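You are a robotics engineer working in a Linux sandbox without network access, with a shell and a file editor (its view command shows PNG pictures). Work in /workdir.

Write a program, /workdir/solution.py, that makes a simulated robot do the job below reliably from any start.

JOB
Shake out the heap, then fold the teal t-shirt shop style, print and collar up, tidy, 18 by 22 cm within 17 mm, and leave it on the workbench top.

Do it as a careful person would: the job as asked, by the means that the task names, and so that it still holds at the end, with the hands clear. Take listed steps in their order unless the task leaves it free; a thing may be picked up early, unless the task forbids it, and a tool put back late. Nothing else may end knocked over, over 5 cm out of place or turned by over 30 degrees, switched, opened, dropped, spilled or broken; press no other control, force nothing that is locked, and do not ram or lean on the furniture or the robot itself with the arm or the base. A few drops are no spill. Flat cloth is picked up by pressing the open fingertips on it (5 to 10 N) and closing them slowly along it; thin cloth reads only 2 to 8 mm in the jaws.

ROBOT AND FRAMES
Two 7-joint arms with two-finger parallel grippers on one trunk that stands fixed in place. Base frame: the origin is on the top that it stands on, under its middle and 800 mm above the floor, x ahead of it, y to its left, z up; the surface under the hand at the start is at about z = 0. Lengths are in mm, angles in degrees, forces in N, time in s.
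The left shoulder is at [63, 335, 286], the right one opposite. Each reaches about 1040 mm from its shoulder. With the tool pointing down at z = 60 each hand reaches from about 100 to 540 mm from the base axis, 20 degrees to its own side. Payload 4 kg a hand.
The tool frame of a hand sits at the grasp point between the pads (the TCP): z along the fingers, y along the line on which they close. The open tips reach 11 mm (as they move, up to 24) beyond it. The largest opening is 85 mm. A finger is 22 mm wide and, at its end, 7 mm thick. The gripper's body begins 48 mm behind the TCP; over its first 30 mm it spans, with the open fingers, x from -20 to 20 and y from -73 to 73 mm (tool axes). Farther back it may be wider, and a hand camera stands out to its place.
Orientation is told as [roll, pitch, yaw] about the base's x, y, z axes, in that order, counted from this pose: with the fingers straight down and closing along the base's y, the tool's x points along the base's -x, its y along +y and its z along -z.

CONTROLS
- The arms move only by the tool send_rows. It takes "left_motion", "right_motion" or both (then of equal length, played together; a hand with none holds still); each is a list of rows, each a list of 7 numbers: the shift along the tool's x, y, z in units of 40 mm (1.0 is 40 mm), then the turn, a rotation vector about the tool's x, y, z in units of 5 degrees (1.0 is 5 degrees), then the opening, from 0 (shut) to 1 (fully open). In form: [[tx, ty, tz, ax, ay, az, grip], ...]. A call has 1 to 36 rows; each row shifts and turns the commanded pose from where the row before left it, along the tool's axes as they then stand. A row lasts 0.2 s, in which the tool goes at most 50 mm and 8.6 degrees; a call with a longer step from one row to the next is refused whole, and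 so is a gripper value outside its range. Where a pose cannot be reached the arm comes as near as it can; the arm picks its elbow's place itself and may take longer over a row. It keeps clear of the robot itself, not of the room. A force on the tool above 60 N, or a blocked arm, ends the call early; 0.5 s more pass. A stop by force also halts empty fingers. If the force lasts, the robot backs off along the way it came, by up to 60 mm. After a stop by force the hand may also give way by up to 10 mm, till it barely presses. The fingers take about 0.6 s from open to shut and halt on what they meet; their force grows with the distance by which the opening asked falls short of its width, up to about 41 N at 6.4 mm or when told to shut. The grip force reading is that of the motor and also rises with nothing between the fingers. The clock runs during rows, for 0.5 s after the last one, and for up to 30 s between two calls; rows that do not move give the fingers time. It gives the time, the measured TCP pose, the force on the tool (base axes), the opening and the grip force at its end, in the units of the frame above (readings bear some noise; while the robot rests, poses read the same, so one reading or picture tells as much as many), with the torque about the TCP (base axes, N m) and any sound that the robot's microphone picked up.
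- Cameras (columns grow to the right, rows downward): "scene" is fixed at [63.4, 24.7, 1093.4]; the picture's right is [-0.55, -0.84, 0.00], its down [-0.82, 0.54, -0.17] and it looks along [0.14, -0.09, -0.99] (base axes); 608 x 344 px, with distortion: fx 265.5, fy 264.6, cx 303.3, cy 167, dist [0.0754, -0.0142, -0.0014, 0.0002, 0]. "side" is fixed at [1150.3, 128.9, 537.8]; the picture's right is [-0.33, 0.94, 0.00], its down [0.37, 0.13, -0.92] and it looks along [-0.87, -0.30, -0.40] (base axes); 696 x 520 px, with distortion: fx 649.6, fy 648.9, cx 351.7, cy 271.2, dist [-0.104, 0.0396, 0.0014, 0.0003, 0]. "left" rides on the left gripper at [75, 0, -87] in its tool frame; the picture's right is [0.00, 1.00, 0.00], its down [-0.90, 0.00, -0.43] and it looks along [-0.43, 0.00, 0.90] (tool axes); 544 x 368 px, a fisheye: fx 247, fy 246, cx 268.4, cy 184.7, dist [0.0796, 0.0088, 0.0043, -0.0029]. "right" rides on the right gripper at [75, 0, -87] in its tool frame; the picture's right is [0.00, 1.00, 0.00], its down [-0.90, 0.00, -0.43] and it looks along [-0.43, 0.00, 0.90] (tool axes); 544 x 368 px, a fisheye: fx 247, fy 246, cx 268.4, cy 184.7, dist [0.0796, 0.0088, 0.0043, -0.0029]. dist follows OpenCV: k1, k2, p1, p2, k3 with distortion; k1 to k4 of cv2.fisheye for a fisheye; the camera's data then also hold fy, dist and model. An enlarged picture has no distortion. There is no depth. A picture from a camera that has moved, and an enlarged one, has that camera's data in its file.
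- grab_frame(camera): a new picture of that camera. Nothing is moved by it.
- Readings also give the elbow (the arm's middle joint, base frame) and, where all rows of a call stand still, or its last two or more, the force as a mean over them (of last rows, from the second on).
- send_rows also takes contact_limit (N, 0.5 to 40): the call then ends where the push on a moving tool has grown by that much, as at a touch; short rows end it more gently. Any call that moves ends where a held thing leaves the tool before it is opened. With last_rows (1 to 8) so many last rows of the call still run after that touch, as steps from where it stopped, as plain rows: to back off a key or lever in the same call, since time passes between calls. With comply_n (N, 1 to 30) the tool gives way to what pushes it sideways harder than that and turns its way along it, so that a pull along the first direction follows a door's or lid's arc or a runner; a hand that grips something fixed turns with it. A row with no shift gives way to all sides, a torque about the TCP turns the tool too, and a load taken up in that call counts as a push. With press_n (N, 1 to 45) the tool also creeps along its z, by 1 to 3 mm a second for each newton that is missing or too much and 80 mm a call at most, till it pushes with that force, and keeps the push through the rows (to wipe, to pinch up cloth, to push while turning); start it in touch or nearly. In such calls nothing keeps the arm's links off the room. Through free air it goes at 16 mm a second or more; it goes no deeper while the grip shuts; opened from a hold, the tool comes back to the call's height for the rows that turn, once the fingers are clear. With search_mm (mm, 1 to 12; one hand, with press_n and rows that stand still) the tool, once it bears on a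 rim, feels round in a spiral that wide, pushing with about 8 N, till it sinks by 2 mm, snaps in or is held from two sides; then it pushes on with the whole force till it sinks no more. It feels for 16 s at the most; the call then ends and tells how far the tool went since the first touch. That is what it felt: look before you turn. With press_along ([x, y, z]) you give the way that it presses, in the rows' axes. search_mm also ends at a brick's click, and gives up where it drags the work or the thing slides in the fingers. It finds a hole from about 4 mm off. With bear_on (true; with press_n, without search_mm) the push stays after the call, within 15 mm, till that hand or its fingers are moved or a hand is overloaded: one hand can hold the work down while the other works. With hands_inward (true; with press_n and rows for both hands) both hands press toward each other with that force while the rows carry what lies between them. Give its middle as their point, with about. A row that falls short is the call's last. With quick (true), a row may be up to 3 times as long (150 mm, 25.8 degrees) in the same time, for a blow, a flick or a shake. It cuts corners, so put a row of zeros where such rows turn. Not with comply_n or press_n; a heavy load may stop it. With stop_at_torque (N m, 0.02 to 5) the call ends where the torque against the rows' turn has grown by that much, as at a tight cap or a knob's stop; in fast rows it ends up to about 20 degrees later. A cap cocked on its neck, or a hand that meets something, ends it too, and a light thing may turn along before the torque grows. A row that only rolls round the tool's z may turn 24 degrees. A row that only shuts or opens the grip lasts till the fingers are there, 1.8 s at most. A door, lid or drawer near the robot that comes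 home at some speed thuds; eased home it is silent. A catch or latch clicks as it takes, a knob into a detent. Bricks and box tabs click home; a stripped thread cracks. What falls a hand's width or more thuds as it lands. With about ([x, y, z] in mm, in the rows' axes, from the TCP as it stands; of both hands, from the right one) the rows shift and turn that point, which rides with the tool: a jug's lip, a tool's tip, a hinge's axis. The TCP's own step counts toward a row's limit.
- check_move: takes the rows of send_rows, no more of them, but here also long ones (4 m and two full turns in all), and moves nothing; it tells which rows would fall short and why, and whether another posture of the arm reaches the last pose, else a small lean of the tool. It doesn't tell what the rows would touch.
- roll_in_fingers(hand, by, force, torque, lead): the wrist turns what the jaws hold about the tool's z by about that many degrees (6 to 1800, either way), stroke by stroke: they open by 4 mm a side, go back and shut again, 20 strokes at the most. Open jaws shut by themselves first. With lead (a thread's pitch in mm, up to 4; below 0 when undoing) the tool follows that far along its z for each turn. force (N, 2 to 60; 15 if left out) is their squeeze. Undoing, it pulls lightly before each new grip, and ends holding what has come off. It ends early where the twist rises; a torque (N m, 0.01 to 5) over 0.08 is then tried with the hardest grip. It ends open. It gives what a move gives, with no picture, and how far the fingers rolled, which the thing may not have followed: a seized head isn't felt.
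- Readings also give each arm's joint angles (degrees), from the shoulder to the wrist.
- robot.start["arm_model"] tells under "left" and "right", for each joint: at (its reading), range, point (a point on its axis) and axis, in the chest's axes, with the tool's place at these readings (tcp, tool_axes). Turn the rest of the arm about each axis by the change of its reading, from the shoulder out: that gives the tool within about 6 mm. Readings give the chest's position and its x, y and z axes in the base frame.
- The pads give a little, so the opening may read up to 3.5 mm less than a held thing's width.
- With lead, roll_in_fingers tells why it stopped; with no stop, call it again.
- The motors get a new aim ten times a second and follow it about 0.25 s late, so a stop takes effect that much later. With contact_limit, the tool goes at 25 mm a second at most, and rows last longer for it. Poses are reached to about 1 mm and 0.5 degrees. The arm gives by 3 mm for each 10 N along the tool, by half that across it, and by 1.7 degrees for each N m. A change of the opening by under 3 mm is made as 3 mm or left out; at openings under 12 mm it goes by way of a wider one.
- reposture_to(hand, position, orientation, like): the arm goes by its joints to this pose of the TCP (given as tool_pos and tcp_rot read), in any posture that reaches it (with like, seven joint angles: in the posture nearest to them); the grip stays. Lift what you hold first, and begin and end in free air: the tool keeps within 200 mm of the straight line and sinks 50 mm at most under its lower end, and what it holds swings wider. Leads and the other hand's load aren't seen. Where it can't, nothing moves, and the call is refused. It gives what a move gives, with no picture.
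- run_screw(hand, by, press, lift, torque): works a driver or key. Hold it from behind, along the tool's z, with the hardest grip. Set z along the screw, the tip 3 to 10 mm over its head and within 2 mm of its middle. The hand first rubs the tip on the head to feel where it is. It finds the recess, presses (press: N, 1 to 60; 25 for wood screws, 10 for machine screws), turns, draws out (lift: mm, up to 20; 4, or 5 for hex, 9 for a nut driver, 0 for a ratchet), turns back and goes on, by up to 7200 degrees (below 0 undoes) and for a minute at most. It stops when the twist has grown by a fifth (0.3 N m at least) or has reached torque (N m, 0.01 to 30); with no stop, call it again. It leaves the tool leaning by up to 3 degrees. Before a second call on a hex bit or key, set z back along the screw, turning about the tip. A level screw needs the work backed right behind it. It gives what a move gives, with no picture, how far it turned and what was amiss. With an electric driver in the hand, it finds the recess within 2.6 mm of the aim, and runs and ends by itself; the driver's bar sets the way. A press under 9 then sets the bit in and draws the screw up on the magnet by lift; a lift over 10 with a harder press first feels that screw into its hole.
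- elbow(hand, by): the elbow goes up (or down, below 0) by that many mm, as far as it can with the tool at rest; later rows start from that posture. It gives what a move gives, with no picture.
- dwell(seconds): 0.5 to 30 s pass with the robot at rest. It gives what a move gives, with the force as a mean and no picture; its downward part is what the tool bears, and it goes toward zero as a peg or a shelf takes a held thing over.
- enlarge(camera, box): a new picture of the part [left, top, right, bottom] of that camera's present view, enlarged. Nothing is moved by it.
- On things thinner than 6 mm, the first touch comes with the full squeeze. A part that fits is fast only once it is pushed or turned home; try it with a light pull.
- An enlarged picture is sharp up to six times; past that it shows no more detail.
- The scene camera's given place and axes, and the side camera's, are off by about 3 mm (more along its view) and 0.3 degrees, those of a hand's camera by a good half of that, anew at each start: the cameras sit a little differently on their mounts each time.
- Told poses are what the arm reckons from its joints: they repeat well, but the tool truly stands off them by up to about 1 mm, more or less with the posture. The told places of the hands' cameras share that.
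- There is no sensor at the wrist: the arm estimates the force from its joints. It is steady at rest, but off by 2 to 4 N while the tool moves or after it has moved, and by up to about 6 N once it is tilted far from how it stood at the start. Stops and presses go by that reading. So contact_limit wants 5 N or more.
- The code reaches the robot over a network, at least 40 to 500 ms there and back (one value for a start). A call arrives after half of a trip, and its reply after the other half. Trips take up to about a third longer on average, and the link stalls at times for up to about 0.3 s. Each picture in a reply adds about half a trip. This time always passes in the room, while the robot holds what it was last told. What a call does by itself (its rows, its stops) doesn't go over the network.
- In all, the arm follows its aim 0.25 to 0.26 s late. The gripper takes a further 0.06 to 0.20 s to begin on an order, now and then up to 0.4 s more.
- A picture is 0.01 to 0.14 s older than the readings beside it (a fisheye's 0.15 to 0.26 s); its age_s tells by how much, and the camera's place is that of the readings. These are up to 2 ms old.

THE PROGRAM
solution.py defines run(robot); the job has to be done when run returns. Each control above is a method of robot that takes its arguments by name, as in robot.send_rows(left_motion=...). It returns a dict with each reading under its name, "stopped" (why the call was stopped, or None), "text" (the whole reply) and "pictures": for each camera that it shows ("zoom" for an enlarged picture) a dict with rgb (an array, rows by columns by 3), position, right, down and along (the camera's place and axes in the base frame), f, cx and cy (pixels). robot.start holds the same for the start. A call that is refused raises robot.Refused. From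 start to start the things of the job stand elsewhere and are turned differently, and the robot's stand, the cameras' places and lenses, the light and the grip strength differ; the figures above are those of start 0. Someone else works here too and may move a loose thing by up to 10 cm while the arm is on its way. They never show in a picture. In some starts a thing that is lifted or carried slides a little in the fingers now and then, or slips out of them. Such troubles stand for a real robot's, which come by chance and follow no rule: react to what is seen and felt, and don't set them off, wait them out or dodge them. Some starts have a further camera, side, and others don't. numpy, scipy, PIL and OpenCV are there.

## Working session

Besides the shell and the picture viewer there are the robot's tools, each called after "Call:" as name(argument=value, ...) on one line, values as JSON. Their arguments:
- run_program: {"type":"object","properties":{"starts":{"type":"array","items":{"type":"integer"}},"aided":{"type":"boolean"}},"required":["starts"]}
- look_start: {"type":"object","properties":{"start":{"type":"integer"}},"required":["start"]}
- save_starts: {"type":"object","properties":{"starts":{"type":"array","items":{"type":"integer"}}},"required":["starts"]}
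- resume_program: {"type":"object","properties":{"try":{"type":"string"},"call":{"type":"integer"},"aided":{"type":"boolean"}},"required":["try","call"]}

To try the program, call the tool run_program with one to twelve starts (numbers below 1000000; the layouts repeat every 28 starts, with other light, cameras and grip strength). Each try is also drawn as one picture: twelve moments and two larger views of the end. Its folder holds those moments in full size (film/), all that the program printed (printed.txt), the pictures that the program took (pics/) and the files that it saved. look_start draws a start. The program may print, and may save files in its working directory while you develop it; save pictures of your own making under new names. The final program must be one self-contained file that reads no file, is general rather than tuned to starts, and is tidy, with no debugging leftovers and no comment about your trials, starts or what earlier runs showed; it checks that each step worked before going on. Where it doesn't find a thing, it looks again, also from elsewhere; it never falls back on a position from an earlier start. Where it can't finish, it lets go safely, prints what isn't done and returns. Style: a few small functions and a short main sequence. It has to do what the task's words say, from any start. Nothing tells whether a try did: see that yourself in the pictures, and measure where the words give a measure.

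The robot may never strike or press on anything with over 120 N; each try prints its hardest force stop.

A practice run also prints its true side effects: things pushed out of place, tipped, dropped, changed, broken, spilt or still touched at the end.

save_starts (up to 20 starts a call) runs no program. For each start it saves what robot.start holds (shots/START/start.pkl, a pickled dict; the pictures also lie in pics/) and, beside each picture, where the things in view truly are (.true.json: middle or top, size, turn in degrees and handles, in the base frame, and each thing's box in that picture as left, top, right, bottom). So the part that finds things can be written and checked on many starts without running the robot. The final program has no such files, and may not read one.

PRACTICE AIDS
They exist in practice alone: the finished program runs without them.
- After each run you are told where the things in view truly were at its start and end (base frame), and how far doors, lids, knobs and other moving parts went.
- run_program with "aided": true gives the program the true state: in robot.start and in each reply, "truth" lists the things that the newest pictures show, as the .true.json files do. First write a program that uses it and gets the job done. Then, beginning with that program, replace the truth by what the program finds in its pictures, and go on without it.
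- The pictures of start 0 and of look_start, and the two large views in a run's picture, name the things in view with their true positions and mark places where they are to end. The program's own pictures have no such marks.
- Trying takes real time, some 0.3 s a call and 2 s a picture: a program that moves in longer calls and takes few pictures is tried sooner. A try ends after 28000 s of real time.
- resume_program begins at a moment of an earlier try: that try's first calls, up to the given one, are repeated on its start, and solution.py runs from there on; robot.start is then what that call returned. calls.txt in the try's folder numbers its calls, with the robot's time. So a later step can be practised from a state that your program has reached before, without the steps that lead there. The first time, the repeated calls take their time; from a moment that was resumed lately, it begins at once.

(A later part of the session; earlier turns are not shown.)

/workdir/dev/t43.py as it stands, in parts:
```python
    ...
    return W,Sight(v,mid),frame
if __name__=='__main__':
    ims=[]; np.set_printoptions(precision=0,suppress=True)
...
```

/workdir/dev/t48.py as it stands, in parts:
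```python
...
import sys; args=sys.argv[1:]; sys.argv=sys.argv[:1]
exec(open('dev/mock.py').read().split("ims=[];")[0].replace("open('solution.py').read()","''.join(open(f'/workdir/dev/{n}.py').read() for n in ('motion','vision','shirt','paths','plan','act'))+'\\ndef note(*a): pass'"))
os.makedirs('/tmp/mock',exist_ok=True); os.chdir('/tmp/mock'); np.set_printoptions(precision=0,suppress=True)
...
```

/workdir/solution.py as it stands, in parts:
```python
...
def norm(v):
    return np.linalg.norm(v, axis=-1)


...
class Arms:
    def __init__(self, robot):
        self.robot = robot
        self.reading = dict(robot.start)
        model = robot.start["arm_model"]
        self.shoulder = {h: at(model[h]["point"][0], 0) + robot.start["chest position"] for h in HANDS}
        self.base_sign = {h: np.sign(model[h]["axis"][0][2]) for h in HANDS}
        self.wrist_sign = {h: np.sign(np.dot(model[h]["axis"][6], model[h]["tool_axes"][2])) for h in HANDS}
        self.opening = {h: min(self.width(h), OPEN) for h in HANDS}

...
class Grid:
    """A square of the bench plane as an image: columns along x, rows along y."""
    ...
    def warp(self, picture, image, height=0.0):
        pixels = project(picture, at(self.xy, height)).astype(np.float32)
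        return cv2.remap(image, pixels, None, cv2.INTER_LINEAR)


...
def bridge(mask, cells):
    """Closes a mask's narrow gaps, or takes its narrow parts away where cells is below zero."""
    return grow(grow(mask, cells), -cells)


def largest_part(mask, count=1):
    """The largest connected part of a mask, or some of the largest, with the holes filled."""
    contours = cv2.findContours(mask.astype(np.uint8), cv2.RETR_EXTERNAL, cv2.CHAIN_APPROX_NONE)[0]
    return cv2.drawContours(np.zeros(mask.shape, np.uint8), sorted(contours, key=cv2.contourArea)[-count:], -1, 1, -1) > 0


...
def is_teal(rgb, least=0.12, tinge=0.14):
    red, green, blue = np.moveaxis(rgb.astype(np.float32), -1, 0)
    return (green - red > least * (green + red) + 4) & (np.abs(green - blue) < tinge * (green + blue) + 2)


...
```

Call:
run_program(starts=[168,169,170,171,172,173,174,175,176,177,178,179])

```text
start 168: the program ran to its end; ended at 356 s after 112 calls; force stops 0; side effects: none; picture: runs/019_start168/film.png
truly, at the start (base frame, mm): workbench top top [11.0, -46.0, 0.0], turned 135.0 degrees; teal t-shirt middle [549.0, -244.0, 32.0], its own corners (two of the hem, then the upper outer ends) [[594.0, -179.0, 1.0], [555.0, -241.0, 1.0], [440.0, -222.0, 1.0], [643.0, -248.0, 1.0]], the middle of its top edge [479.0, -296.0, 5.0], 21% lying open; short bolt middle [425.0, -623.0, 70.0], turned 143.0 degrees; test block middle [527.0, -520.0, 34.0], turned 123.0 degrees; test block middle [435.0, -640.0, 34.0], turned 143.0 degrees; bench scale tare button middle [646.0, -588.0, 19.0], slid to -0.0 (shut 0.0, open 2.0); sash bolt middle [192.0, -790.0, 236.0], slid to -0.0 (shut 0.0, open 22.0); bench scale middle [624.0, -688.0, 9.0], turned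 135.0 degrees
truly, at the end (base frame, mm): workbench top top [11.0, -46.0, 0.0], turned 135.0 degrees; teal t-shirt middle [395.0, -298.0, 15.0], its own corners (two of the hem, then the upper outer ends) [[455.0, -355.0, 8.0], [390.0, -373.0, 8.0], [362.0, -321.0, 22.0], [472.0, -306.0, 14.0]], the middle of its top edge [449.0, -406.0, 2.0], 28% lying open; sash bolt middle [192.0, -790.0, 236.0], slid to -0.0 (shut 0.0, open 22.0); short bolt middle [425.0, -623.0, 70.0], turned 143.0 degrees; test block middle [435.0, -640.0, 34.0], turned 143.0 degrees
truly, parts that move: bench scale tare button slides from 0 (shut) to 2 (open) mm: -0 at the start, -0 to -0 on the way, -0 at the end; sash bolt slides from 0 (shut) to 22 (open) mm: -0 at the start, -0 to -0 on the way, -0 at the end; sash lever turns from 0 (shut) to 80 (open) degrees: -0 at the start, -0 to -0 on the way, -0 at the end; gauge slider slides from 0 (shut) to 130 (open) mm: 0 at the start, 0 to 0 on the way, 0 at the end; vise release button slides from 0 (shut) to 6 (open) mm: -0 at the start, -0 to -0 on the way, -0 at the end; vise jaw slides from 0 (shut) to 97 (open) mm: 61.6 at the start, 61.6 to 61.6 on the way, 61.6 at the end; vise handle turns from 0 (shut) to 360 (open) degrees: 0 at the start, 0 to 0 on the way, 0 at the end
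Folded to 184 by 227 mm.

start 169: the program ran to its end; ended at 431 s after 114 calls; force stops 0; side effects: none; picture: runs/019_start169/film.png
truly, at the start (base frame, mm): workbench top top [-25.0, -40.0, 0.0], turned 90.0 degrees; teal t-shirt middle [169.0, -573.0, 32.0], its own corners (two of the hem, then the upper outer ends) [[248.0, -580.0, 1.0], [175.0, -577.0, 1.0], [135.0, -468.0, 1.0], [212.0, -657.0, 1.0]], the middle of its top edge [89.0, -538.0, 5.0], 21% lying open
truly, at the end (base frame, mm): workbench top top [-25.0, -40.0, 0.0], turned 90.0 degrees; teal t-shirt middle [242.0, -102.0, 19.0], its own corners (two of the hem, then the upper outer ends) [[159.0, 4.0, 2.0], [184.0, -170.0, 2.0], [224.0, -61.0, 1.0], [155.0, -265.0, 11.0]], the middle of its top edge [193.0, -121.0, 53.0], 29% lying open
truly, parts that move: bench scale tare button slides from 0 (shut) to 2 (open) mm: -0 at the start, -0 to -0 on the way, -0 at the end
Starting a step over: the fingers closed on nothing
Not done: both hands reach no place with room to spread the shirt

start 170: the program ran to its end; ended at 412 s after 130 calls; force stops 0; side effects: none; picture: runs/019_start170/film.png
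truly, at the start (base frame, mm): workbench top top [378.0, 414.0, 0.0], turned 45.0 degrees; teal t-shirt middle [123.0, -67.0, 32.0], its own corners (two of the hem, then the upper outer ends) [[180.0, -122.0, 1.0], [125.0, -74.0, 1.0], [162.0, 36.0, 1.0], [104.0, -160.0, 1.0]], the middle of its top edge [83.0, 10.0, 5.0], 21% lying open; parts bin middle [339.0, 596.0, 38.0], turned 43.0 degrees; vise release button middle [182.0, 557.0, 48.0], slid to -0.0 (shut 0.0, open 6.0); vise handle middle [227.0, 671.0, 47.0], turned to 0.0 degrees (shut 0.0, open 360.0); long bolt middle [86.0, 517.0, 89.0], turned 45.0 degrees; vise jaw middle [99.0, 543.0, 33.0], slid to 61.6 (shut 0.0, open 97.0)
truly, at the end (base frame, mm): workbench top top [378.0, 414.0, 0.0], turned 45.0 degrees; teal t-shirt middle [430.0, 270.0, 14.0], its own corners (two of the hem, then the upper outer ends) [[437.0, 354.0, 10.0], [483.0, 314.0, 8.0], [500.0, 273.0, 10.0], [350.0, 285.0, 19.0]], the middle of its top edge [479.0, 384.0, 2.0], 27% lying open; parts bin middle [339.0, 596.0, 38.0], turned 43.0 degrees
truly, parts that move: vise release button slides from 0 (shut) to 6 (open) mm: -0 at the start, -0 to -0 on the way, -0 at the end; vise handle turns from 0 (shut) to 360 (open) degrees: 0 at the start, 0 to 0 on the way, 0 at the end; vise jaw slides from 0 (shut) to 97 (open) mm: 61.6 at the start, 61.6 to 61.6 on the way, 61.6 at the end; bench scale tare button slides from 0 (shut) to 2 (open) mm: -0 at the start, -0 to -0 on the way, -0 at the end; sash bolt slides from 0 (shut) to 22 (open) mm: -0 at the start, -0 to -0 on the way, -0 at the end; sash lever turns from 0 (shut) to 80 (open) degrees: -0 at the start, -0 to -0 on the way, -0 at the end
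Starting a fold over: stopped in row 6 (left hand): the held thing left the tool
Folded to 172 by 234 mm.

start 171: the program ran to its end; ended at 347 s after 110 calls; force stops 0; side effects: none; picture: runs/019_start171/film.png
truly, at the start (base frame, mm): workbench top top [11.0, -46.0, 0.0], turned 135.0 degrees; teal t-shirt middle [582.0, -325.0, 32.0], its own corners (two of the hem, then the upper outer ends) [[654.0, -291.0, 1.0], [589.0, -326.0, 1.0], [499.0, -252.0, 1.0], [662.0, -376.0, 1.0]], the middle of its top edge [495.0, -335.0, 5.0], 21% lying open; short bolt middle [425.0, -623.0, 70.0], turned 143.0 degrees; test block middle [527.0, -520.0, 34.0], turned 123.0 degrees; test block middle [435.0, -640.0, 34.0], turned 143.0 degrees; bench scale tare button middle [646.0, -588.0, 19.0], slid to -0.0 (shut 0.0, open 2.0); bench scale middle [624.0, -688.0, 9.0], turned 135.0 degrees; sash bolt middle [192.0, -790.0, 236.0], slid to -0.0 (shut 0.0, open 22.0); sash lever middle [213.0, -806.0, 117.0], turned to -0.0 degrees (shut 0.0, open 80.0); gauge slider middle [419.0, -908.0, 202.0], slid to 0.0 (shut 0.0, open 130.0)
truly, at the end (base frame, mm): workbench top top [11.0, -46.0, 0.0], turned 135.0 degrees; teal t-shirt middle [363.0, -313.0, 14.0], its own corners (two of the hem, then the upper outer ends) [[410.0, -375.0, 10.0], [363.0, -386.0, 8.0], [302.0, -358.0, 9.0], [426.0, -301.0, 9.0]], the middle of its top edge [408.0, -416.0, 2.0], 27% lying open; sash bolt middle [192.0, -790.0, 236.0], slid to -0.0 (shut 0.0, open 22.0); short bolt middle [425.0, -623.0, 70.0], turned 143.0 degrees; sash lever middle [213.0, -806.0, 117.0], turned to -0.0 degrees (shut 0.0, open 80.0); test block middle [435.0, -640.0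, 34.0], turned 143.0 degrees
truly, parts that move: bench scale tare button slides from 0 (shut) to 2 (open) mm: -0 at the start, -0 to -0 on the way, -0 at the end; sash bolt slides from 0 (shut) to 22 (open) mm: -0 at the start, -0 to -0 on the way, -0 at the end; sash lever turns from 0 (shut) to 80 (open) degrees: -0 at the start, -0 to -0 on the way, -0 at the end; gauge slider slides from 0 (shut) to 130 (open) mm: 0 at the start, 0 to 0 on the way, 0 at the end; vise release button slides from 0 (shut) to 6 (open) mm: -0 at the start, -0 to -0 on the way, -0 at the end; vise jaw slides from 0 (shut) to 97 (open) mm: 61.6 at the start, 61.6 to 61.6 on the way, 61.6 at the end; vise handle turns from 0 (shut) to 360 (open) degrees: 0 at the start, 0 to 0 on the way, 0 at the end
Folded to 180 by 221 mm.

start 172: the program ran to its end; ended at 439 s after 130 calls; force stops 0; side effects: none; picture: runs/019_start172/film.png
truly, at the start (base frame, mm): teal t-shirt middle [496.0, -242.0, 32.0], its own corners (two of the hem, then the upper outer ends) [[540.0, -176.0, 1.0], [502.0, -239.0, 1.0], [387.0, -222.0, 1.0], [590.0, -244.0, 1.0]], the middle of its top edge [427.0, -296.0, 5.0], 20% lying open; test block middle [456.0, -449.0, 34.0], turned 123.0 degrees; short bolt middle [355.0, -553.0, 70.0], turned 143.0 degrees; bench scale tare button middle [576.0, -518.0, 19.0], slid to -0.0 (shut 0.0, open 2.0); test block middle [364.0, -569.0, 34.0], turned 143.0 degrees
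truly, at the end (base frame, mm): workbench top top [-60.0, 25.0, 0.0], turned 135.0 degrees; teal t-shirt middle [255.0, 10.0, 14.0], its own corners (two of the hem, then the upper outer ends) [[178.0, 42.0, 9.0], [234.0, 80.0, 7.0], [257.0, 99.0, 10.0], [229.0, -33.0, 10.0]], the middle of its top edge [165.0, 82.0, 2.0], 28% lying open
truly, parts that move: bench scale tare button slides from 0 (shut) to 2 (open) mm: -0 at the start, -0 to -0 on the way, -0 at the end; sash bolt slides from 0 (shut) to 22 (open) mm: -0 at the start, -0 to -0 on the way, -0 at the end; gauge slider slides from 0 (shut) to 130 (open) mm: 0 at the start, 0 to 0 on the way, 0 at the end; sash lever turns from 0 (shut) to 80 (open) degrees: -0 at the start, -0 to -0 on the way, -0 at the end; vise release button slides from 0 (shut) to 6 (open) mm: -0 at the start, -0 to -0 on the way, -0 at the end; vise jaw slides from 0 (shut) to 97 (open) mm: 61.6 at the start, 61.6 to 61.6 on the way, 61.6 at the end; vise handle turns from 0 (shut) to 360 (open) degrees: 0 at the start, 0 to 0 on the way, 0 at the end
Folded to 186 by 220 mm.

start 173: the program ran to its end; ended at 330 s after 112 calls; force stops 0; side effects: none; picture: runs/019_start173/film.png
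truly, at the start (base frame, mm): workbench top top [11.0, -46.0, 0.0], turned 135.0 degrees; teal t-shirt middle [586.0, -296.0, 32.0], its own corners (two of the hem, then the upper outer ends) [[633.0, -232.0, 1.0], [593.0, -293.0, 1.0], [478.0, -271.0, 1.0], [680.0, -303.0, 1.0]], the middle of its top edge [514.0, -346.0, 5.0], 21% lying open; test block middle [527.0, -520.0, 34.0], turned 123.0 degrees; short bolt middle [425.0, -623.0, 70.0], turned 143.0 degrees; test block middle [435.0, -640.0, 34.0], turned 143.0 degrees
truly, at the end (base frame, mm): workbench top top [11.0, -46.0, 0.0], turned 135.0 degrees; teal t-shirt middle [353.0, -319.0, 14.0], its own corners (two of the hem, then the upper outer ends) [[418.0, -370.0, 12.0], [339.0, -382.0, 12.0], [313.0, -350.0, 15.0], [411.0, -330.0, 9.0]], the middle of its top edge [401.0, -428.0, 2.0], 27% lying open; sash bolt middle [192.0, -790.0, 236.0], slid to -0.0 (shut 0.0, open 22.0); short bolt middle [425.0, -623.0, 70.0], turned 143.0 degrees; sash lever middle [213.0, -806.0, 117.0], turned to -0.0 degrees (shut 0.0, open 80.0)
truly, parts that move: bench scale tare button slides from 0 (shut) to 2 (open) mm: -0 at the start, -0 to -0 on the way, -0 at the end; vise release button slides from 0 (shut) to 6 (open) mm: -0 at the start, -0 to -0 on the way, -0 at the end; sash bolt slides from 0 (shut) to 22 (open) mm: -0 at the start, -0 to -0 on the way, -0 at the end; sash lever turns from 0 (shut) to 80 (open) degrees: -0 at the start, -0 to -0 on the way, -0 at the end; vise jaw slides from 0 (shut) to 97 (open) mm: 61.6 at the start, 61.6 to 61.6 on the way, 61.6 at the end; vise handle turns from 0 (shut) to 360 (open) degrees: 0 at the start, 0 to 0 on the way, 0 at the end; gauge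 slider slides from 0 (shut) to 130 (open) mm: 0 at the start, 0 to 0 on the way, 0 at the end
Folded to 179 by 224 mm.

start 174: the program ran to its end; ended at 1241 s after 396 calls; force stops 1, the hardest at 62 N; side effects: none; picture: runs/019_start174/film.png
truly, at the start (base frame, mm): workbench top top [275.0, 240.0, 0.0], turned -90.0 degrees; teal t-shirt middle [77.0, 850.0, 32.0], its own corners (two of the hem, then the upper outer ends) [[-2.0, 856.0, 1.0], [71.0, 854.0, 1.0], [112.0, 745.0, 1.0], [34.0, 934.0, 1.0]], the middle of its top edge [157.0, 815.0, 5.0], 21% lying open; parts bin middle [432.0, 139.0, 38.0], turned -92.0 degrees; vise handle middle [564.0, 164.0, 47.0], turned to 0.0 degrees (shut 0.0, open 360.0); vise release button middle [515.0, 277.0, 48.0], slid to -0.0 (shut 0.0, open 6.0); long bolt middle [555.0, 374.0, 89.0], turned -90.0 degrees; vise jaw middle [564.0, 346.0, 33.0], slid to 61.6 (shut 0.0, open 97.0); test block middle [563.0, 391.0, 43.0], turned -90.0 degrees; sash bolt middle [673.0, 894.0, 236.0], slid to -0.0 (shut 0.0, open 22.0); short bolt middle [390.0, 942.0, 70.0], turned -82.0 degrees; sash lever middle [669.0, 920.0, 117.0], turned to -0.0 degrees (shut 0.0, open 80.0); test block middle [395.0, 960.0, 34.0], turned -82.0 degrees; test block middle [245.0, 940.0, 34.0], turned -102.0 degrees
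truly, at the end (base frame, mm): workbench top top [275.0, 240.0, 0.0], turned -90.0 degrees; teal t-shirt middle [187.0, 99.0, 15.0], its own corners (two of the hem, then the upper outer ends) [[87.0, 168.0, 13.0], [239.0, 172.0, 9.0], [250.0, 119.0, 17.0], [131.0, 126.0, 8.0]], the middle of its top edge [171.0, 214.0, 2.0], 27% lying open; vise release button middle [515.0, 277.0, 48.0], slid to -0.0 (shut 0.0, open 6.0); long bolt middle [555.0, 374.0, 89.0], turned -90.0 degrees; parts bin middle [432.0, 139.0, 38.0], turned -92.0 degrees; vise handle middle [564.0, 164.0, 47.0], turned to 0.0 degrees (shut 0.0, open 360.0); vise jaw middle [564.0, 346.0, 33.0], slid to 61.6 (shut 0.0, open 97.0)
truly, parts that move: vise handle turns from 0 (shut) to 360 (open) degrees: 0 at the start, 0 to 0 on the way, 0 at the end; vise release button slides from 0 (shut) to 6 (open) mm: -0 at the start, -0 to -0 on the way, -0 at the end; vise jaw slides from 0 (shut) to 97 (open) mm: 61.6 at the start, 61.6 to 61.6 on the way, 61.6 at the end; sash bolt slides from 0 (shut) to 22 (open) mm: -0 at the start, -0 to -0 on the way, -0 at the end; sash lever turns from 0 (shut) to 80 (open) degrees: -0 at the start, -0 to -0 on the way, -0 at the end; bench scale tare button slides from 0 (shut) to 2 (open) mm: -0 at the start, -0 to -0 on the way, -0 at the end; silver housing bushing slides from 0 (shut) to 12 (open) mm: 0 at the start, 0 to 0 on the way, 0 at the end; red housing bushing slides from 0 (shut) to 12 (open) mm: 0 at the start, 0 to 0 on the way, 0 at the end
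The folds did not come out tidy.
The folds did not come out tidy.
Starting a fold over: stopped in row 4 (left hand): the force on the tool passed its limit at 62 N (the readings are from after the stop) (hand on the other arm)
Folded to 189 by 222 mm.

start 175: the program ran to its end; ended at 449 s after 130 calls; force stops 0; side effects: none; picture: runs/019_start175/film.png
truly, at the start (base frame, mm): workbench top top [-60.0, 25.0, 0.0], turned 135.0 degrees; teal t-shirt middle [511.0, -254.0, 32.0], its own corners (two of the hem, then the upper outer ends) [[557.0, -189.0, 1.0], [518.0, -250.0, 1.0], [403.0, -230.0, 1.0], [605.0, -259.0, 1.0]], the middle of its top edge [440.0, -304.0, 5.0], 21% lying open; test block middle [456.0, -449.0, 34.0], turned 123.0 degrees; bench scale tare button middle [576.0, -518.0, 19.0], slid to -0.0 (shut 0.0, open 2.0); short bolt middle [355.0, -553.0, 70.0], turned 143.0 degrees; test block middle [364.0, -569.0, 34.0], turned 143.0 degrees; bench scale middle [554.0, -617.0, 9.0], turned 135.0 degrees
truly, at the end (base frame, mm): workbench top top [-60.0, 25.0, 0.0], turned 135.0 degrees; teal t-shirt middle [275.0, 5.0, 14.0], its own corners (two of the hem, then the upper outer ends) [[186.0, 44.0, 9.0], [244.0, 66.0, 8.0], [270.0, 53.0, 16.0], [238.0, -40.0, 9.0]], the middle of its top edge [192.0, 85.0, 2.0], 27% lying open
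truly, parts that move: bench scale tare button slides from 0 (shut) to 2 (open) mm: -0 at the start, -0 to -0 on the way, -0 at the end; sash bolt slides from 0 (shut) to 22 (open) mm: -0 at the start, -0 to -0 on the way, -0 at the end; gauge slider slides from 0 (shut) to 130 (open) mm: 0 at the start, 0 to 0 on the way, 0 at the end; sash lever turns from 0 (shut) to 80 (open) degrees: -0 at the start, -0 to -0 on the way, -0 at the end; vise release button slides from 0 (shut) to 6 (open) mm: -0 at the start, -0 to -0 on the way, -0 at the end; vise jaw slides from 0 (shut) to 97 (open) mm: 61.6 at the start, 61.6 to 61.6 on the way, 61.6 at the end; vise handle turns from 0 (shut) to 360 (open) degrees: 0 at the start, 0 to 0 on the way, 0 at the end
Folded to 180 by 225 mm.

start 176: the program ran to its end; ended at 1784 s after 570 calls; force stops 0; side effects: none; picture: runs/019_start176/film.png
truly, at the start (base frame, mm): workbench top top [275.0, 240.0, 0.0], turned -90.0 degrees; teal t-shirt middle [39.0, 843.0, 32.0], its own corners (two of the hem, then the upper outer ends) [[-40.0, 838.0, 1.0], [32.0, 847.0, 1.0], [89.0, 745.0, 1.0], [-17.0, 920.0, 1.0]], the middle of its top edge [123.0, 821.0, 5.0], 20% lying open; long bolt middle [555.0, 374.0, 89.0], turned -90.0 degrees; parts bin middle [432.0, 139.0, 38.0], turned -92.0 degrees; test block middle [563.0, 391.0, 43.0], turned -90.0 degrees; vise handle middle [564.0, 164.0, 47.0], turned to 0.0 degrees (shut 0.0, open 360.0); vise jaw middle [564.0, 346.0, 33.0], slid to 61.6 (shut 0.0, open 97.0); vise release button middle [516.0, 277.0, 48.0], slid to -0.0 (shut 0.0, open 6.0)
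truly, at the end (base frame, mm): workbench top top [275.0, 240.0, 0.0], turned -90.0 degrees; teal t-shirt middle [226.0, 131.0, 15.0], its own corners (two of the hem, then the upper outer ends) [[114.0, 189.0, 12.0], [283.0, 198.0, 16.0], [277.0, 172.0, 15.0], [160.0, 117.0, 19.0]], the middle of its top edge [196.0, 243.0, 2.0], 28% lying open; long bolt middle [555.0, 374.0, 89.0], turned -90.0 degrees; vise release button middle [516.0, 277.0, 48.0], slid to -0.0 (shut 0.0, open 6.0); parts bin middle [432.0, 139.0, 38.0], turned -92.0 degrees; test block middle [563.0, 391.0, 43.0], turned -90.0 degrees; vise jaw middle [564.0, 346.0, 33.0], slid to 61.6 (shut 0.0, open 97.0); vise handle middle [564.0, 164.0, 47.0], turned to 0.0 degrees (shut 0.0, open 360.0)
truly, parts that move: vise handle turns from 0 (shut) to 360 (open) degrees: 0 at the start, 0 to 0 on the way, 0 at the end; vise jaw slides from 0 (shut) to 97 (open) mm: 61.6 at the start, 61.6 to 61.6 on the way, 61.6 at the end; vise release button slides from 0 (shut) to 6 (open) mm: -0 at the start, -0 to -0 on the way, -0 at the end; bench scale tare button slides from 0 (shut) to 2 (open) mm: -0 at the start, -0 to -0 on the way, -0 at the end; silver housing bushing slides from 0 (shut) to 12 (open) mm: 0 at the start, 0 to 0 on the way, 0 at the end; gold housing bushing slides from 0 (shut) to 12 (open) mm: 0 at the start, 0 to 0 on the way, 0 at the end; red housing bushing slides from 0 (shut) to 12 (open) mm: 0 at the start, 0 to 0 on the way, 0 at the end; press ram slides from 0 (shut) to 47 (open) mm: 0 at the start, 0 to 0 on the way, 0 at the end
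The folds did not come out tidy.
The folds did not come out tidy.
Folded to 191 by 219 mm.

start 177: the program ran to its end; ended at 1057 s after 342 calls; force stops 0; side effects: none; picture: runs/019_start177/film.png
truly, at the start (base frame, mm): workbench top top [275.0, 190.0, 0.0], turned -90.0 degrees; teal t-shirt middle [47.0, 808.0, 32.0], its own corners (two of the hem, then the upper outer ends) [[-31.0, 793.0, 1.0], [40.0, 810.0, 1.0], [109.0, 716.0, 1.0], [-18.0, 877.0, 1.0]], the middle of its top edge [133.0, 796.0, 5.0], 21% lying open; long bolt middle [555.0, 324.0, 89.0], turned -90.0 degrees; parts bin middle [432.0, 89.0, 38.0], turned -92.0 degrees; test block middle [563.0, 341.0, 43.0], turned -90.0 degrees; vise handle middle [564.0, 114.0, 47.0], turned to 0.0 degrees (shut 0.0, open 360.0); vise jaw middle [564.0, 296.0, 33.0], slid to 61.6 (shut 0.0, open 97.0); vise release button middle [516.0, 227.0, 48.0], slid to -0.0 (shut 0.0, open 6.0); sash bolt middle [673.0, 844.0, 236.0], slid to -0.0 (shut 0.0, open 22.0); short bolt middle [390.0, 892.0, 70.0], turned -82.0 degrees; sash lever middle [670.0, 870.0, 117.0], turned to -0.0 degrees (shut 0.0, open 80.0)
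truly, at the end (base frame, mm): workbench top top [275.0, 190.0, 0.0], turned -90.0 degrees; teal t-shirt middle [232.0, 124.0, 13.0], its own corners (two of the hem, then the upper outer ends) [[181.0, 193.0, 10.0], [234.0, 200.0, 10.0], [268.0, 191.0, 11.0], [166.0, 130.0, 16.0]], the middle of its top edge [206.0, 236.0, 2.0], 27% lying open; long bolt middle [555.0, 324.0, 89.0], turned -90.0 degrees; vise release button middle [516.0, 227.0, 48.0], slid to -0.0 (shut 0.0, open 6.0); test block middle [563.0, 341.0, 43.0], turned -90.0 degrees; vise jaw middle [564.0, 296.0, 33.0], slid to 61.6 (shut 0.0, open 97.0); parts bin middle [432.0, 89.0, 38.0], turned -92.0 degrees
truly, parts that move: vise handle turns from 0 (shut) to 360 (open) degrees: 0 at the start, 0 to 0 on the way, 0 at the end; vise jaw slides from 0 (shut) to 97 (open) mm: 61.6 at the start, 61.6 to 61.6 on the way, 61.6 at the end; vise release button slides from 0 (shut) to 6 (open) mm: -0 at the start, -0 to -0 on the way, -0 at the end; sash bolt slides from 0 (shut) to 22 (open) mm: -0 at the start, -0 to -0 on the way, -0 at the end; sash lever turns from 0 (shut) to 80 (open) degrees: -0 at the start, -0 to -0 on the way, -0 at the end; bench scale tare button slides from 0 (shut) to 2 (open) mm: -0 at the start, -0 to -0 on the way, -0 at the end; silver housing bushing slides from 0 (shut) to 12 (open) mm: 0 at the start, 0 to 0 on the way, 0 at the end
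The folds did not come out tidy.
Folded to 176 by 221 mm.

start 178: the program ran to its end; ended at 1580 s after 497 calls; force stops 0; side effects: none; picture: runs/019_start178/film.png
truly, at the start (base frame, mm): teal t-shirt middle [481.0, -174.0, 32.0], its own corners (two of the hem, then the upper outer ends) [[521.0, -105.0, 1.0], [487.0, -170.0, 1.0], [371.0, -160.0, 1.0], [575.0, -170.0, 1.0]], the middle of its top edge [415.0, -231.0, 5.0], 21% lying open; test block middle [456.0, -449.0, 34.0], turned 123.0 degrees; short bolt middle [355.0, -553.0, 70.0], turned 143.0 degrees; test block middle [364.0, -569.0, 34.0], turned 143.0 degrees; bench scale tare button middle [576.0, -518.0, 19.0], slid to -0.0 (shut 0.0, open 2.0)
truly, at the end (base frame, mm): teal t-shirt middle [461.0, -198.0, 14.0], its own corners (two of the hem, then the upper outer ends) [[530.0, -251.0, 8.0], [467.0, -282.0, 11.0], [417.0, -278.0, 12.0], [514.0, -151.0, 9.0]], the middle of its top edge [534.0, -284.0, 8.0], 26% lying open; short bolt middle [355.0, -553.0, 70.0], turned 143.0 degrees; test block middle [456.0, -449.0, 34.0], turned 123.0 degrees; test block middle [364.0, -569.0, 34.0], turned 143.0 degrees
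truly, parts that move: bench scale tare button slides from 0 (shut) to 2 (open) mm: -0 at the start, -0 to -0 on the way, -0 at the end; sash bolt slides from 0 (shut) to 22 (open) mm: -0 at the start, -0 to -0 on the way, -0 at the end; gauge slider slides from 0 (shut) to 130 (open) mm: 0 at the start, 0 to 0 on the way, 0 at the end; sash lever turns from 0 (shut) to 80 (open) degrees: -0 at the start, -0 to -0 on the way, -0 at the end; vise release button slides from 0 (shut) to 6 (open) mm: -0 at the start, -0 to -0 on the way, -0 at the end; vise jaw slides from 0 (shut) to 97 (open) mm: 61.6 at the start, 61.6 to 61.6 on the way, 61.6 at the end; vise handle turns from 0 (shut) to 360 (open) degrees: 0 at the start, 0 to 0 on the way, 0 at the end
The folds did not come out tidy.
Starting a step over: the fingers closed on nothing
The folds did not come out tidy.
Folded to 176 by 225 mm.

start 179: the program ran to its end; ended at 841 s after 272 calls; force stops 0; side effects: none; picture: runs/019_start179/film.png
truly, at the start (base frame, mm): teal t-shirt middle [519.0, -224.0, 32.0], its own corners (two of the hem, then the upper outer ends) [[582.0, -175.0, 1.0], [527.0, -223.0, 1.0], [422.0, -171.0, 1.0], [608.0, -256.0, 1.0]], the middle of its top edge [437.0, -253.0, 5.0], 21% lying open; test block middle [456.0, -449.0, 34.0], turned 123.0 degrees; short bolt middle [355.0, -553.0, 70.0], turned 143.0 degrees; bench scale tare button middle [576.0, -518.0, 19.0], slid to -0.0 (shut 0.0, open 2.0); test block middle [364.0, -569.0, 34.0], turned 143.0 degrees
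truly, at the end (base frame, mm): teal t-shirt middle [374.0, -284.0, 14.0], its own corners (two of the hem, then the upper outer ends) [[439.0, -335.0, 10.0], [323.0, -371.0, 9.0], [304.0, -348.0, 27.0], [424.0, -279.0, 9.0]], the middle of its top edge [425.0, -387.0, 2.0], 27% lying open; sash bolt middle [121.0, -719.0, 236.0], slid to -0.0 (shut 0.0, open 22.0); short bolt middle [355.0, -553.0, 70.0], turned 143.0 degrees; gauge slider middle [349.0, -837.0, 202.0], slid to 0.0 (shut 0.0, open 130.0); test block middle [364.0, -569.0, 34.0], turned 143.0 degrees; test block middle [456.0, -449.0, 34.0], turned 123.0 degrees; sash lever middle [142.0, -735.0, 117.0], turned to -0.0 degrees (shut 0.0, open 80.0)
truly, parts that move: bench scale tare button slides from 0 (shut) to 2 (open) mm: -0 at the start, -0 to -0 on the way, -0 at the end; sash bolt slides from 0 (shut) to 22 (open) mm: -0 at the start, -0 to -0 on the way, -0 at the end; gauge slider slides from 0 (shut) to 130 (open) mm: 0 at the start, 0 to 0 on the way, 0 at the end; sash lever turns from 0 (shut) to 80 (open) degrees: -0 at the start, -0 to -0 on the way, -0 at the end; vise release button slides from 0 (shut) to 6 (open) mm: -0 at the start, -0 to -0 on the way, -0 at the end; vise jaw slides from 0 (shut) to 97 (open) mm: 61.6 at the start, 61.6 to 61.6 on the way, 61.6 at the end; vise handle turns from 0 (shut) to 360 (open) degrees: 0 at the start, 0 to 0 on the way, 0 at the end
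The folds did not come out tidy.
Starting a fold over: a hand fell short of its aim
Folded to 189 by 233 mm.
```

```bash
cd /workdir && ls runs/019_start168 runs/019_start168/film && ls runs/019_start168/pics | tail -12 && cat dev/pk2.py | head -40; cat dev/pk.py; tail -5 runs/019_start168/calls.txt
```

```text
runs/019_start168:
calls.txt
film
film.png
pics
printed.txt
solution.py

runs/019_start168/film:
00_0s.png
01_28s.png
02_62s.png
03_82s.png
04_112s.png
05_132s.png
06_168s.png
07_200s.png
08_238s.png
09_271s.png
10_323s.png
11_356s.png
119_scene.json
119_scene.png
120_left.json
120_left.png
121_right.json
121_right.png
139_scene.json
139_scene.png
140_left.json
140_left.png
141_right.json
141_right.png
# montage of the bands before each top fold
import sys,glob,pickle,subprocess
a=[]
for run in sys.argv[1:]:
  for d in sorted(glob.glob(f'runs/{run}*' if 'start' in run else f'runs/{run}_start*')):
    for i,f in enumerate(sorted(glob.glob(f'{d}/sight*.pkl'))):
        if 'made 3' in pickle.load(open(f,'rb'))[0]: a.append(f'{d[5:]}:{i-1}:-205:2.05')
subprocess.run(['python3','dev/close.py','8','115',*a])
# montage of all packages of some runs
import sys,glob,pickle,subprocess
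a=[]
for run in sys.argv[1:]:
  for d in sorted(glob.glob(f'runs/{run}*' if 'start' in run else f'runs/{run}_start*')):
    for i,f in enumerate(sorted(glob.glob(f'{d}/sight*.pkl'))):
        if 'made 3' in pickle.load(open(f,'rb'))[0]: a.append(f'{d[5:]}:{i}:-100')
subprocess.run(['python3','dev/close.py','5','165',*a])
108 352.9 s reposture_to
109 354.5 s send_rows
110 354.8 s grab_frame
111 355.3 s grab_frame
112 355.8 s grab_frame
```

```bash
cd /workdir && cat runs/019_start168/pics/141_right.json; cat > dev/fin.py <<'EOF'
# top-down views of the last look of final-build runs: python3 dev/fin.py RUN [look index from end]
import sys,glob,json,re
sys.path.insert(0,'/workdir')
import numpy as np, cv2
from PIL import Image
import solution as S
def load(f):
    j=json.load(open(f[:-4]+'.json')); j={k:(np.array(v) if k in('position','right','down','along') else v) for k,v in j.items()}
    j['rgb']=np.array(Image.open(f).convert('RGB')); return j
def looks(d):
    fs=sorted(glob.glob(d+'/pics/*.png'),key=lambda f:int(f.split('/')[-1].split('_')[0])); out=[]
    for f in fs:
        if 'scene' in f: out.append([])
        if out: out[-1].append(f)
    return out
def top(fs,size=340,cell=1.0,h=20):
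    ps=[load(f) for f in fs]
    hands=[p for p in ps if p.get('model')=='fisheye']
    g=S.Grid((200,0),2400,6)
    teal=np.all([S.is_teal(g.warp(p,p['rgb'],20),0.17,0.08) for p in hands],0)
    patch=S.largest_part(S.bridge(teal,-2))
    if not patch.any(): return None
    mid=g.xy[patch].mean(0)
    g=S.Grid(mid,size,cell)
    p=min(hands,key=lambda p:S.norm(p['position'][:2]-mid))
    im=g.warp(p,p['rgb'],h); m=S.largest_part(S.bridge(S.is_teal(im),8))
    r=cv2.minAreaRect(cv2.findNonZero(m.astype(np.uint8)))
    return im[::-1].copy(),sorted(np.array(r[1])*cell)
if __name__=='__main__':
    tiles=[]
    for d in sorted(glob.glob(f'runs/{sys.argv[1]}_start*')):
        t=top(looks(d)[-1])
        if t is None: continue
        im,s=t
        cv2.putText(im,f'{d[5:]} {s[0]:.0f}x{s[1]:.0f}',(4,14),0,0.5,(255,0,0),1); tiles.append(im)
    while len(tiles)%4: tiles.append(tiles[0]*0)
    Image.fromarray(np.vstack([np.hstack(tiles[i:i+4]) for i in range(0,len(tiles),4)])).save('v/a.png')
EOF
rm -f v/a.png; python3 dev/fin.py 019
```

```text
{"position": [358.7, -499.3, 560.5], "right": [0.8689, -0.4949, 0.0], "down": [-0.4937, -0.8669, 0.0679], "along": [-0.0336, -0.059, -0.9977], "f": 247.0, "cx": 268.4, "cy": 184.7, "fy": 246.0, "dist": [0.0796, 0.0088, 0.0043, -0.0029], "model": "fisheye", "age_s": 0.163}
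```

View /workdir/v/a.png

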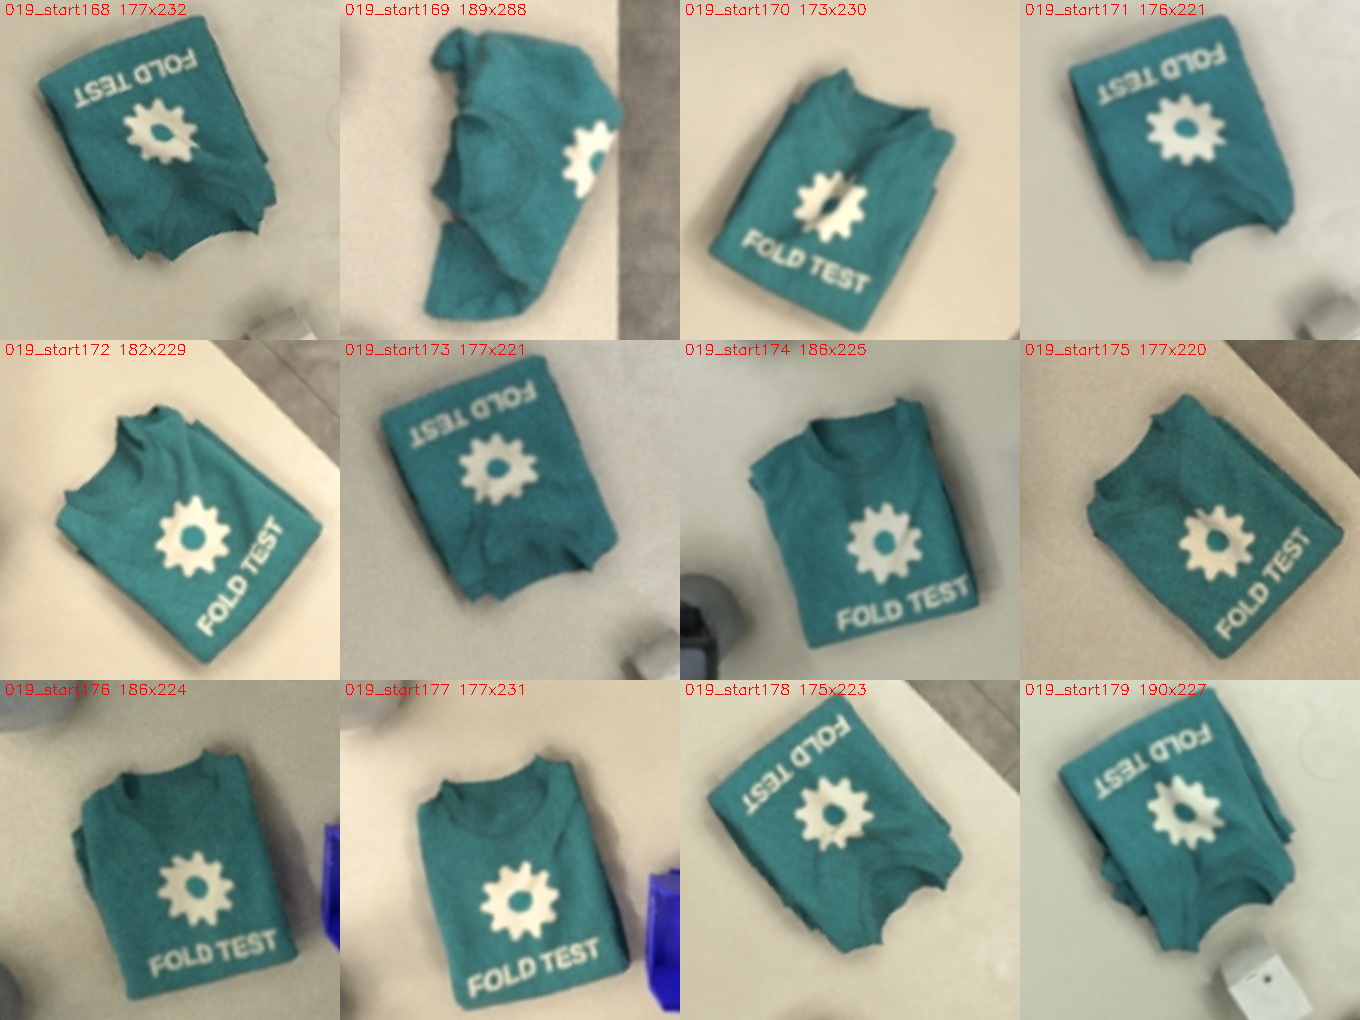

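```bash
cd /workdir && cat > dev/fin2.py <<'EOF'
# all looks of final-build runs: python3 dev/fin2.py RUN_startS [from [to]]
import sys; sys.path.insert(0,'/workdir/dev')
from fin import *
d='runs/'+sys.argv[1]; L=looks(d); a=int(sys.argv[2]) if len(sys.argv)>2 else 0; b=int(sys.argv[3]) if len(sys.argv)>3 else len(L)
tiles=[]
for i,fs in list(enumerate(L))[a:b]:
    try: t=top(fs,700,700/220,4)
    except Exception as e: t=None
    im=np.zeros((220,220,3),np.uint8) if t is None else cv2.resize(t[0],(220,220))
    cv2.putText(im,f'{i} p{fs[0].split("/")[-1].split("_")[0]}',(4,14),0,0.5,(255,0,0),1); tiles.append(im)
while len(tiles)%7: tiles.append(tiles[0]*0)
Image.fromarray(np.vstack([np.hstack(tiles[i:i+7]) for i in range(0,len(tiles),7)])).save(sys.argv[4] if len(sys.argv)>4 else 'v/a.png')
EOF
rm -f v/a.png; python3 dev/fin2.py 019_start174; awk '{print $1,$2,$4}' runs/019_start174/calls.txt | tail -90 | tr '\n' ';'
```

```text
305 970.3 send_rows;306 975.4 send_rows;307 978.4 send_rows;308 979.2 send_rows;309 980.6 send_rows;310 984.7 send_rows;311 987.3 send_rows;312 991.1 reposture_to;313 996.4 reposture_to;314 997.7 send_rows;315 997.8 grab_frame;316 998.0 grab_frame;317 998.2 grab_frame;318 1009.9 reposture_to;319 1013.1 reposture_to;320 1015.0 send_rows;321 1016.9 send_rows;322 1018.6 send_rows;323 1021.0 send_rows;324 1024.5 send_rows;325 1026.3 send_rows;326 1027.9 send_rows;327 1031.2 send_rows;328 1033.3 send_rows;329 1036.2 send_rows;330 1040.1 send_rows;331 1042.5 send_rows;332 1045.2 reposture_to;333 1058.5 reposture_to;334 1059.8 send_rows;335 1059.9 grab_frame;336 1060.1 grab_frame;337 1060.3 grab_frame;338 1072.0 reposture_to;339 1083.5 reposture_to;340 1085.5 send_rows;341 1087.3 send_rows;342 1089.1 send_rows;343 1091.5 send_rows;344 1094.6 send_rows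;345 1097.1 send_rows;346 1103.0 reposture_to;347 1113.9 reposture_to;348 1115.3 send_rows;349 1115.4 grab_frame;350 1115.6 grab_frame;351 1115.8 grab_frame;352 1124.2 reposture_to;353 1130.3 reposture_to;354 1132.2 send_rows;355 1133.8 send_rows;356 1135.5 send_rows;357 1137.9 send_rows;358 1140.0 send_rows;359 1142.2 send_rows;360 1144.7 send_rows;361 1152.2 reposture_to;362 1156.3 reposture_to;363 1157.7 send_rows;364 1157.8 grab_frame;365 1158.0 grab_frame;366 1158.1 grab_frame;367 1165.2 reposture_to;368 1166.7 send_rows;369 1168.1 send_rows;370 1169.5 send_rows;371 1172.0 send_rows;372 1173.7 send_rows;373 1175.1 send_rows;374 1179.7 reposture_to;375 1185.9 reposture_to;376 1187.2 send_rows;377 1187.3 grab_frame;378 1187.5 grab_frame;379 1187.7 grab_frame;380 1195.4 reposture_to;381 1205.2 reposture_to;382 1207.0 send_rows;383 1208.6 send_rows;384 1210.2 send_rows;385 1212.6 send_rows;386 1215.5 send_rows;387 1218.6 send_rows;388 1221.2 send_rows;389 1230.3 reposture_to;390 1239.3 reposture_to;391 1240.6 send_rows;392 1240.7 grab_frame;393 1240.9 grab_frame;394 1241.1 grab_frame;
```

View /workdir/v/a.png

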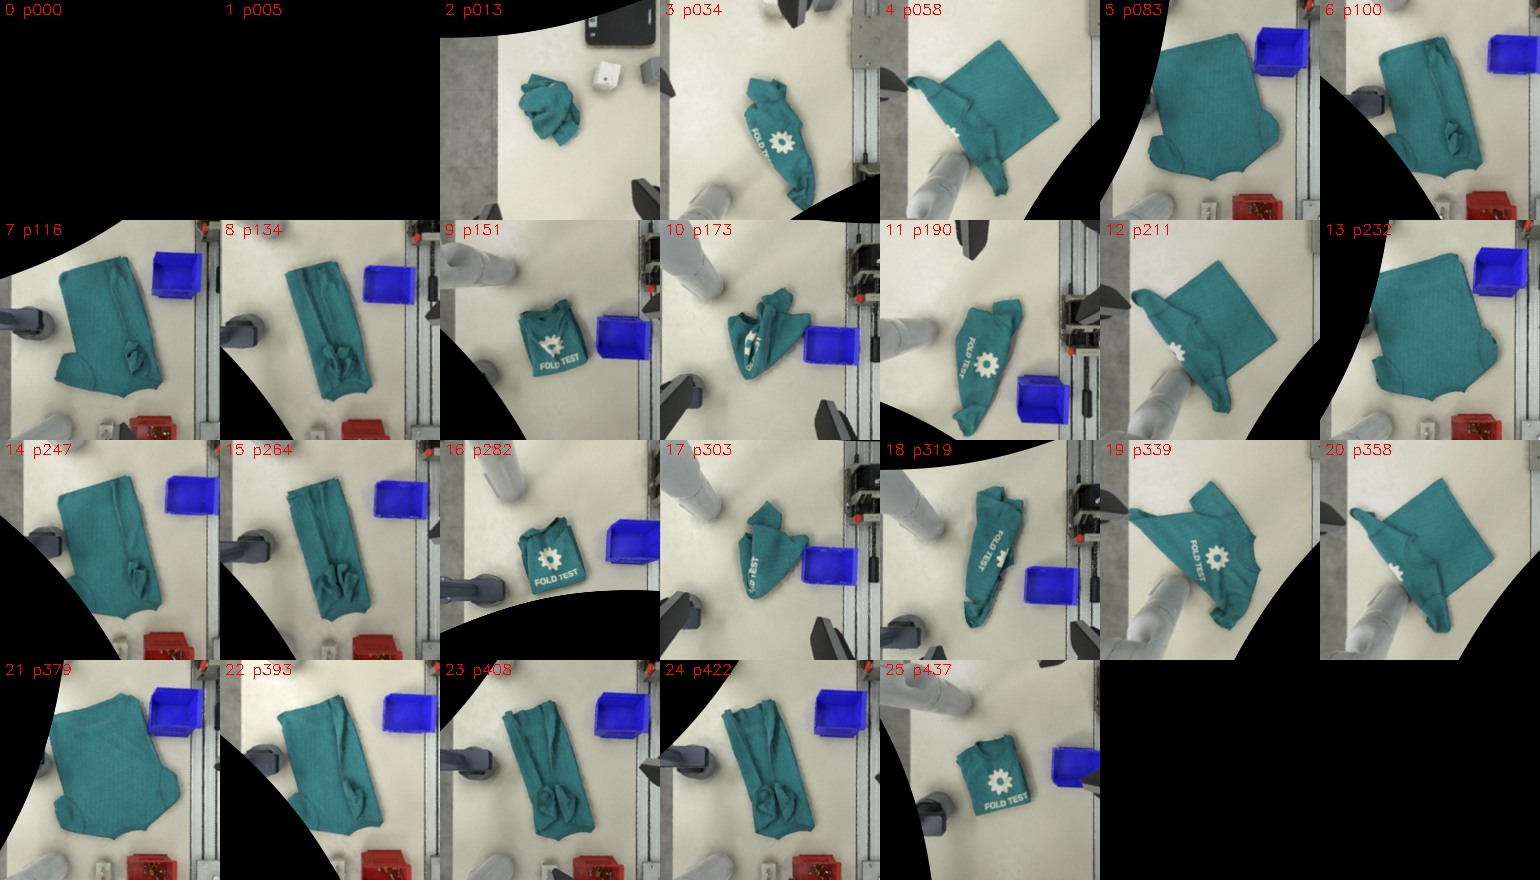

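```bash
cd /workdir && rm -f v/a.png v/b.png v/c.png v/d.png; python3 dev/fin2.py 019_start176 2 99 v/a.png & python3 dev/fin2.py 019_start177 2 99 v/b.png; wait; python3 dev/fin2.py 019_start178 2 99 v/c.png & python3 dev/fin2.py 019_start179 2 99 v/d.png; wait; ls runs/019_start174/film
```

```text
00_0s.png
01_72s.png
02_138s.png
03_210s.png
04_301s.png
05_445s.png
06_664s.png
07_758s.png
08_865s.png
09_991s.png
10_1115s.png
11_1241s.png
```

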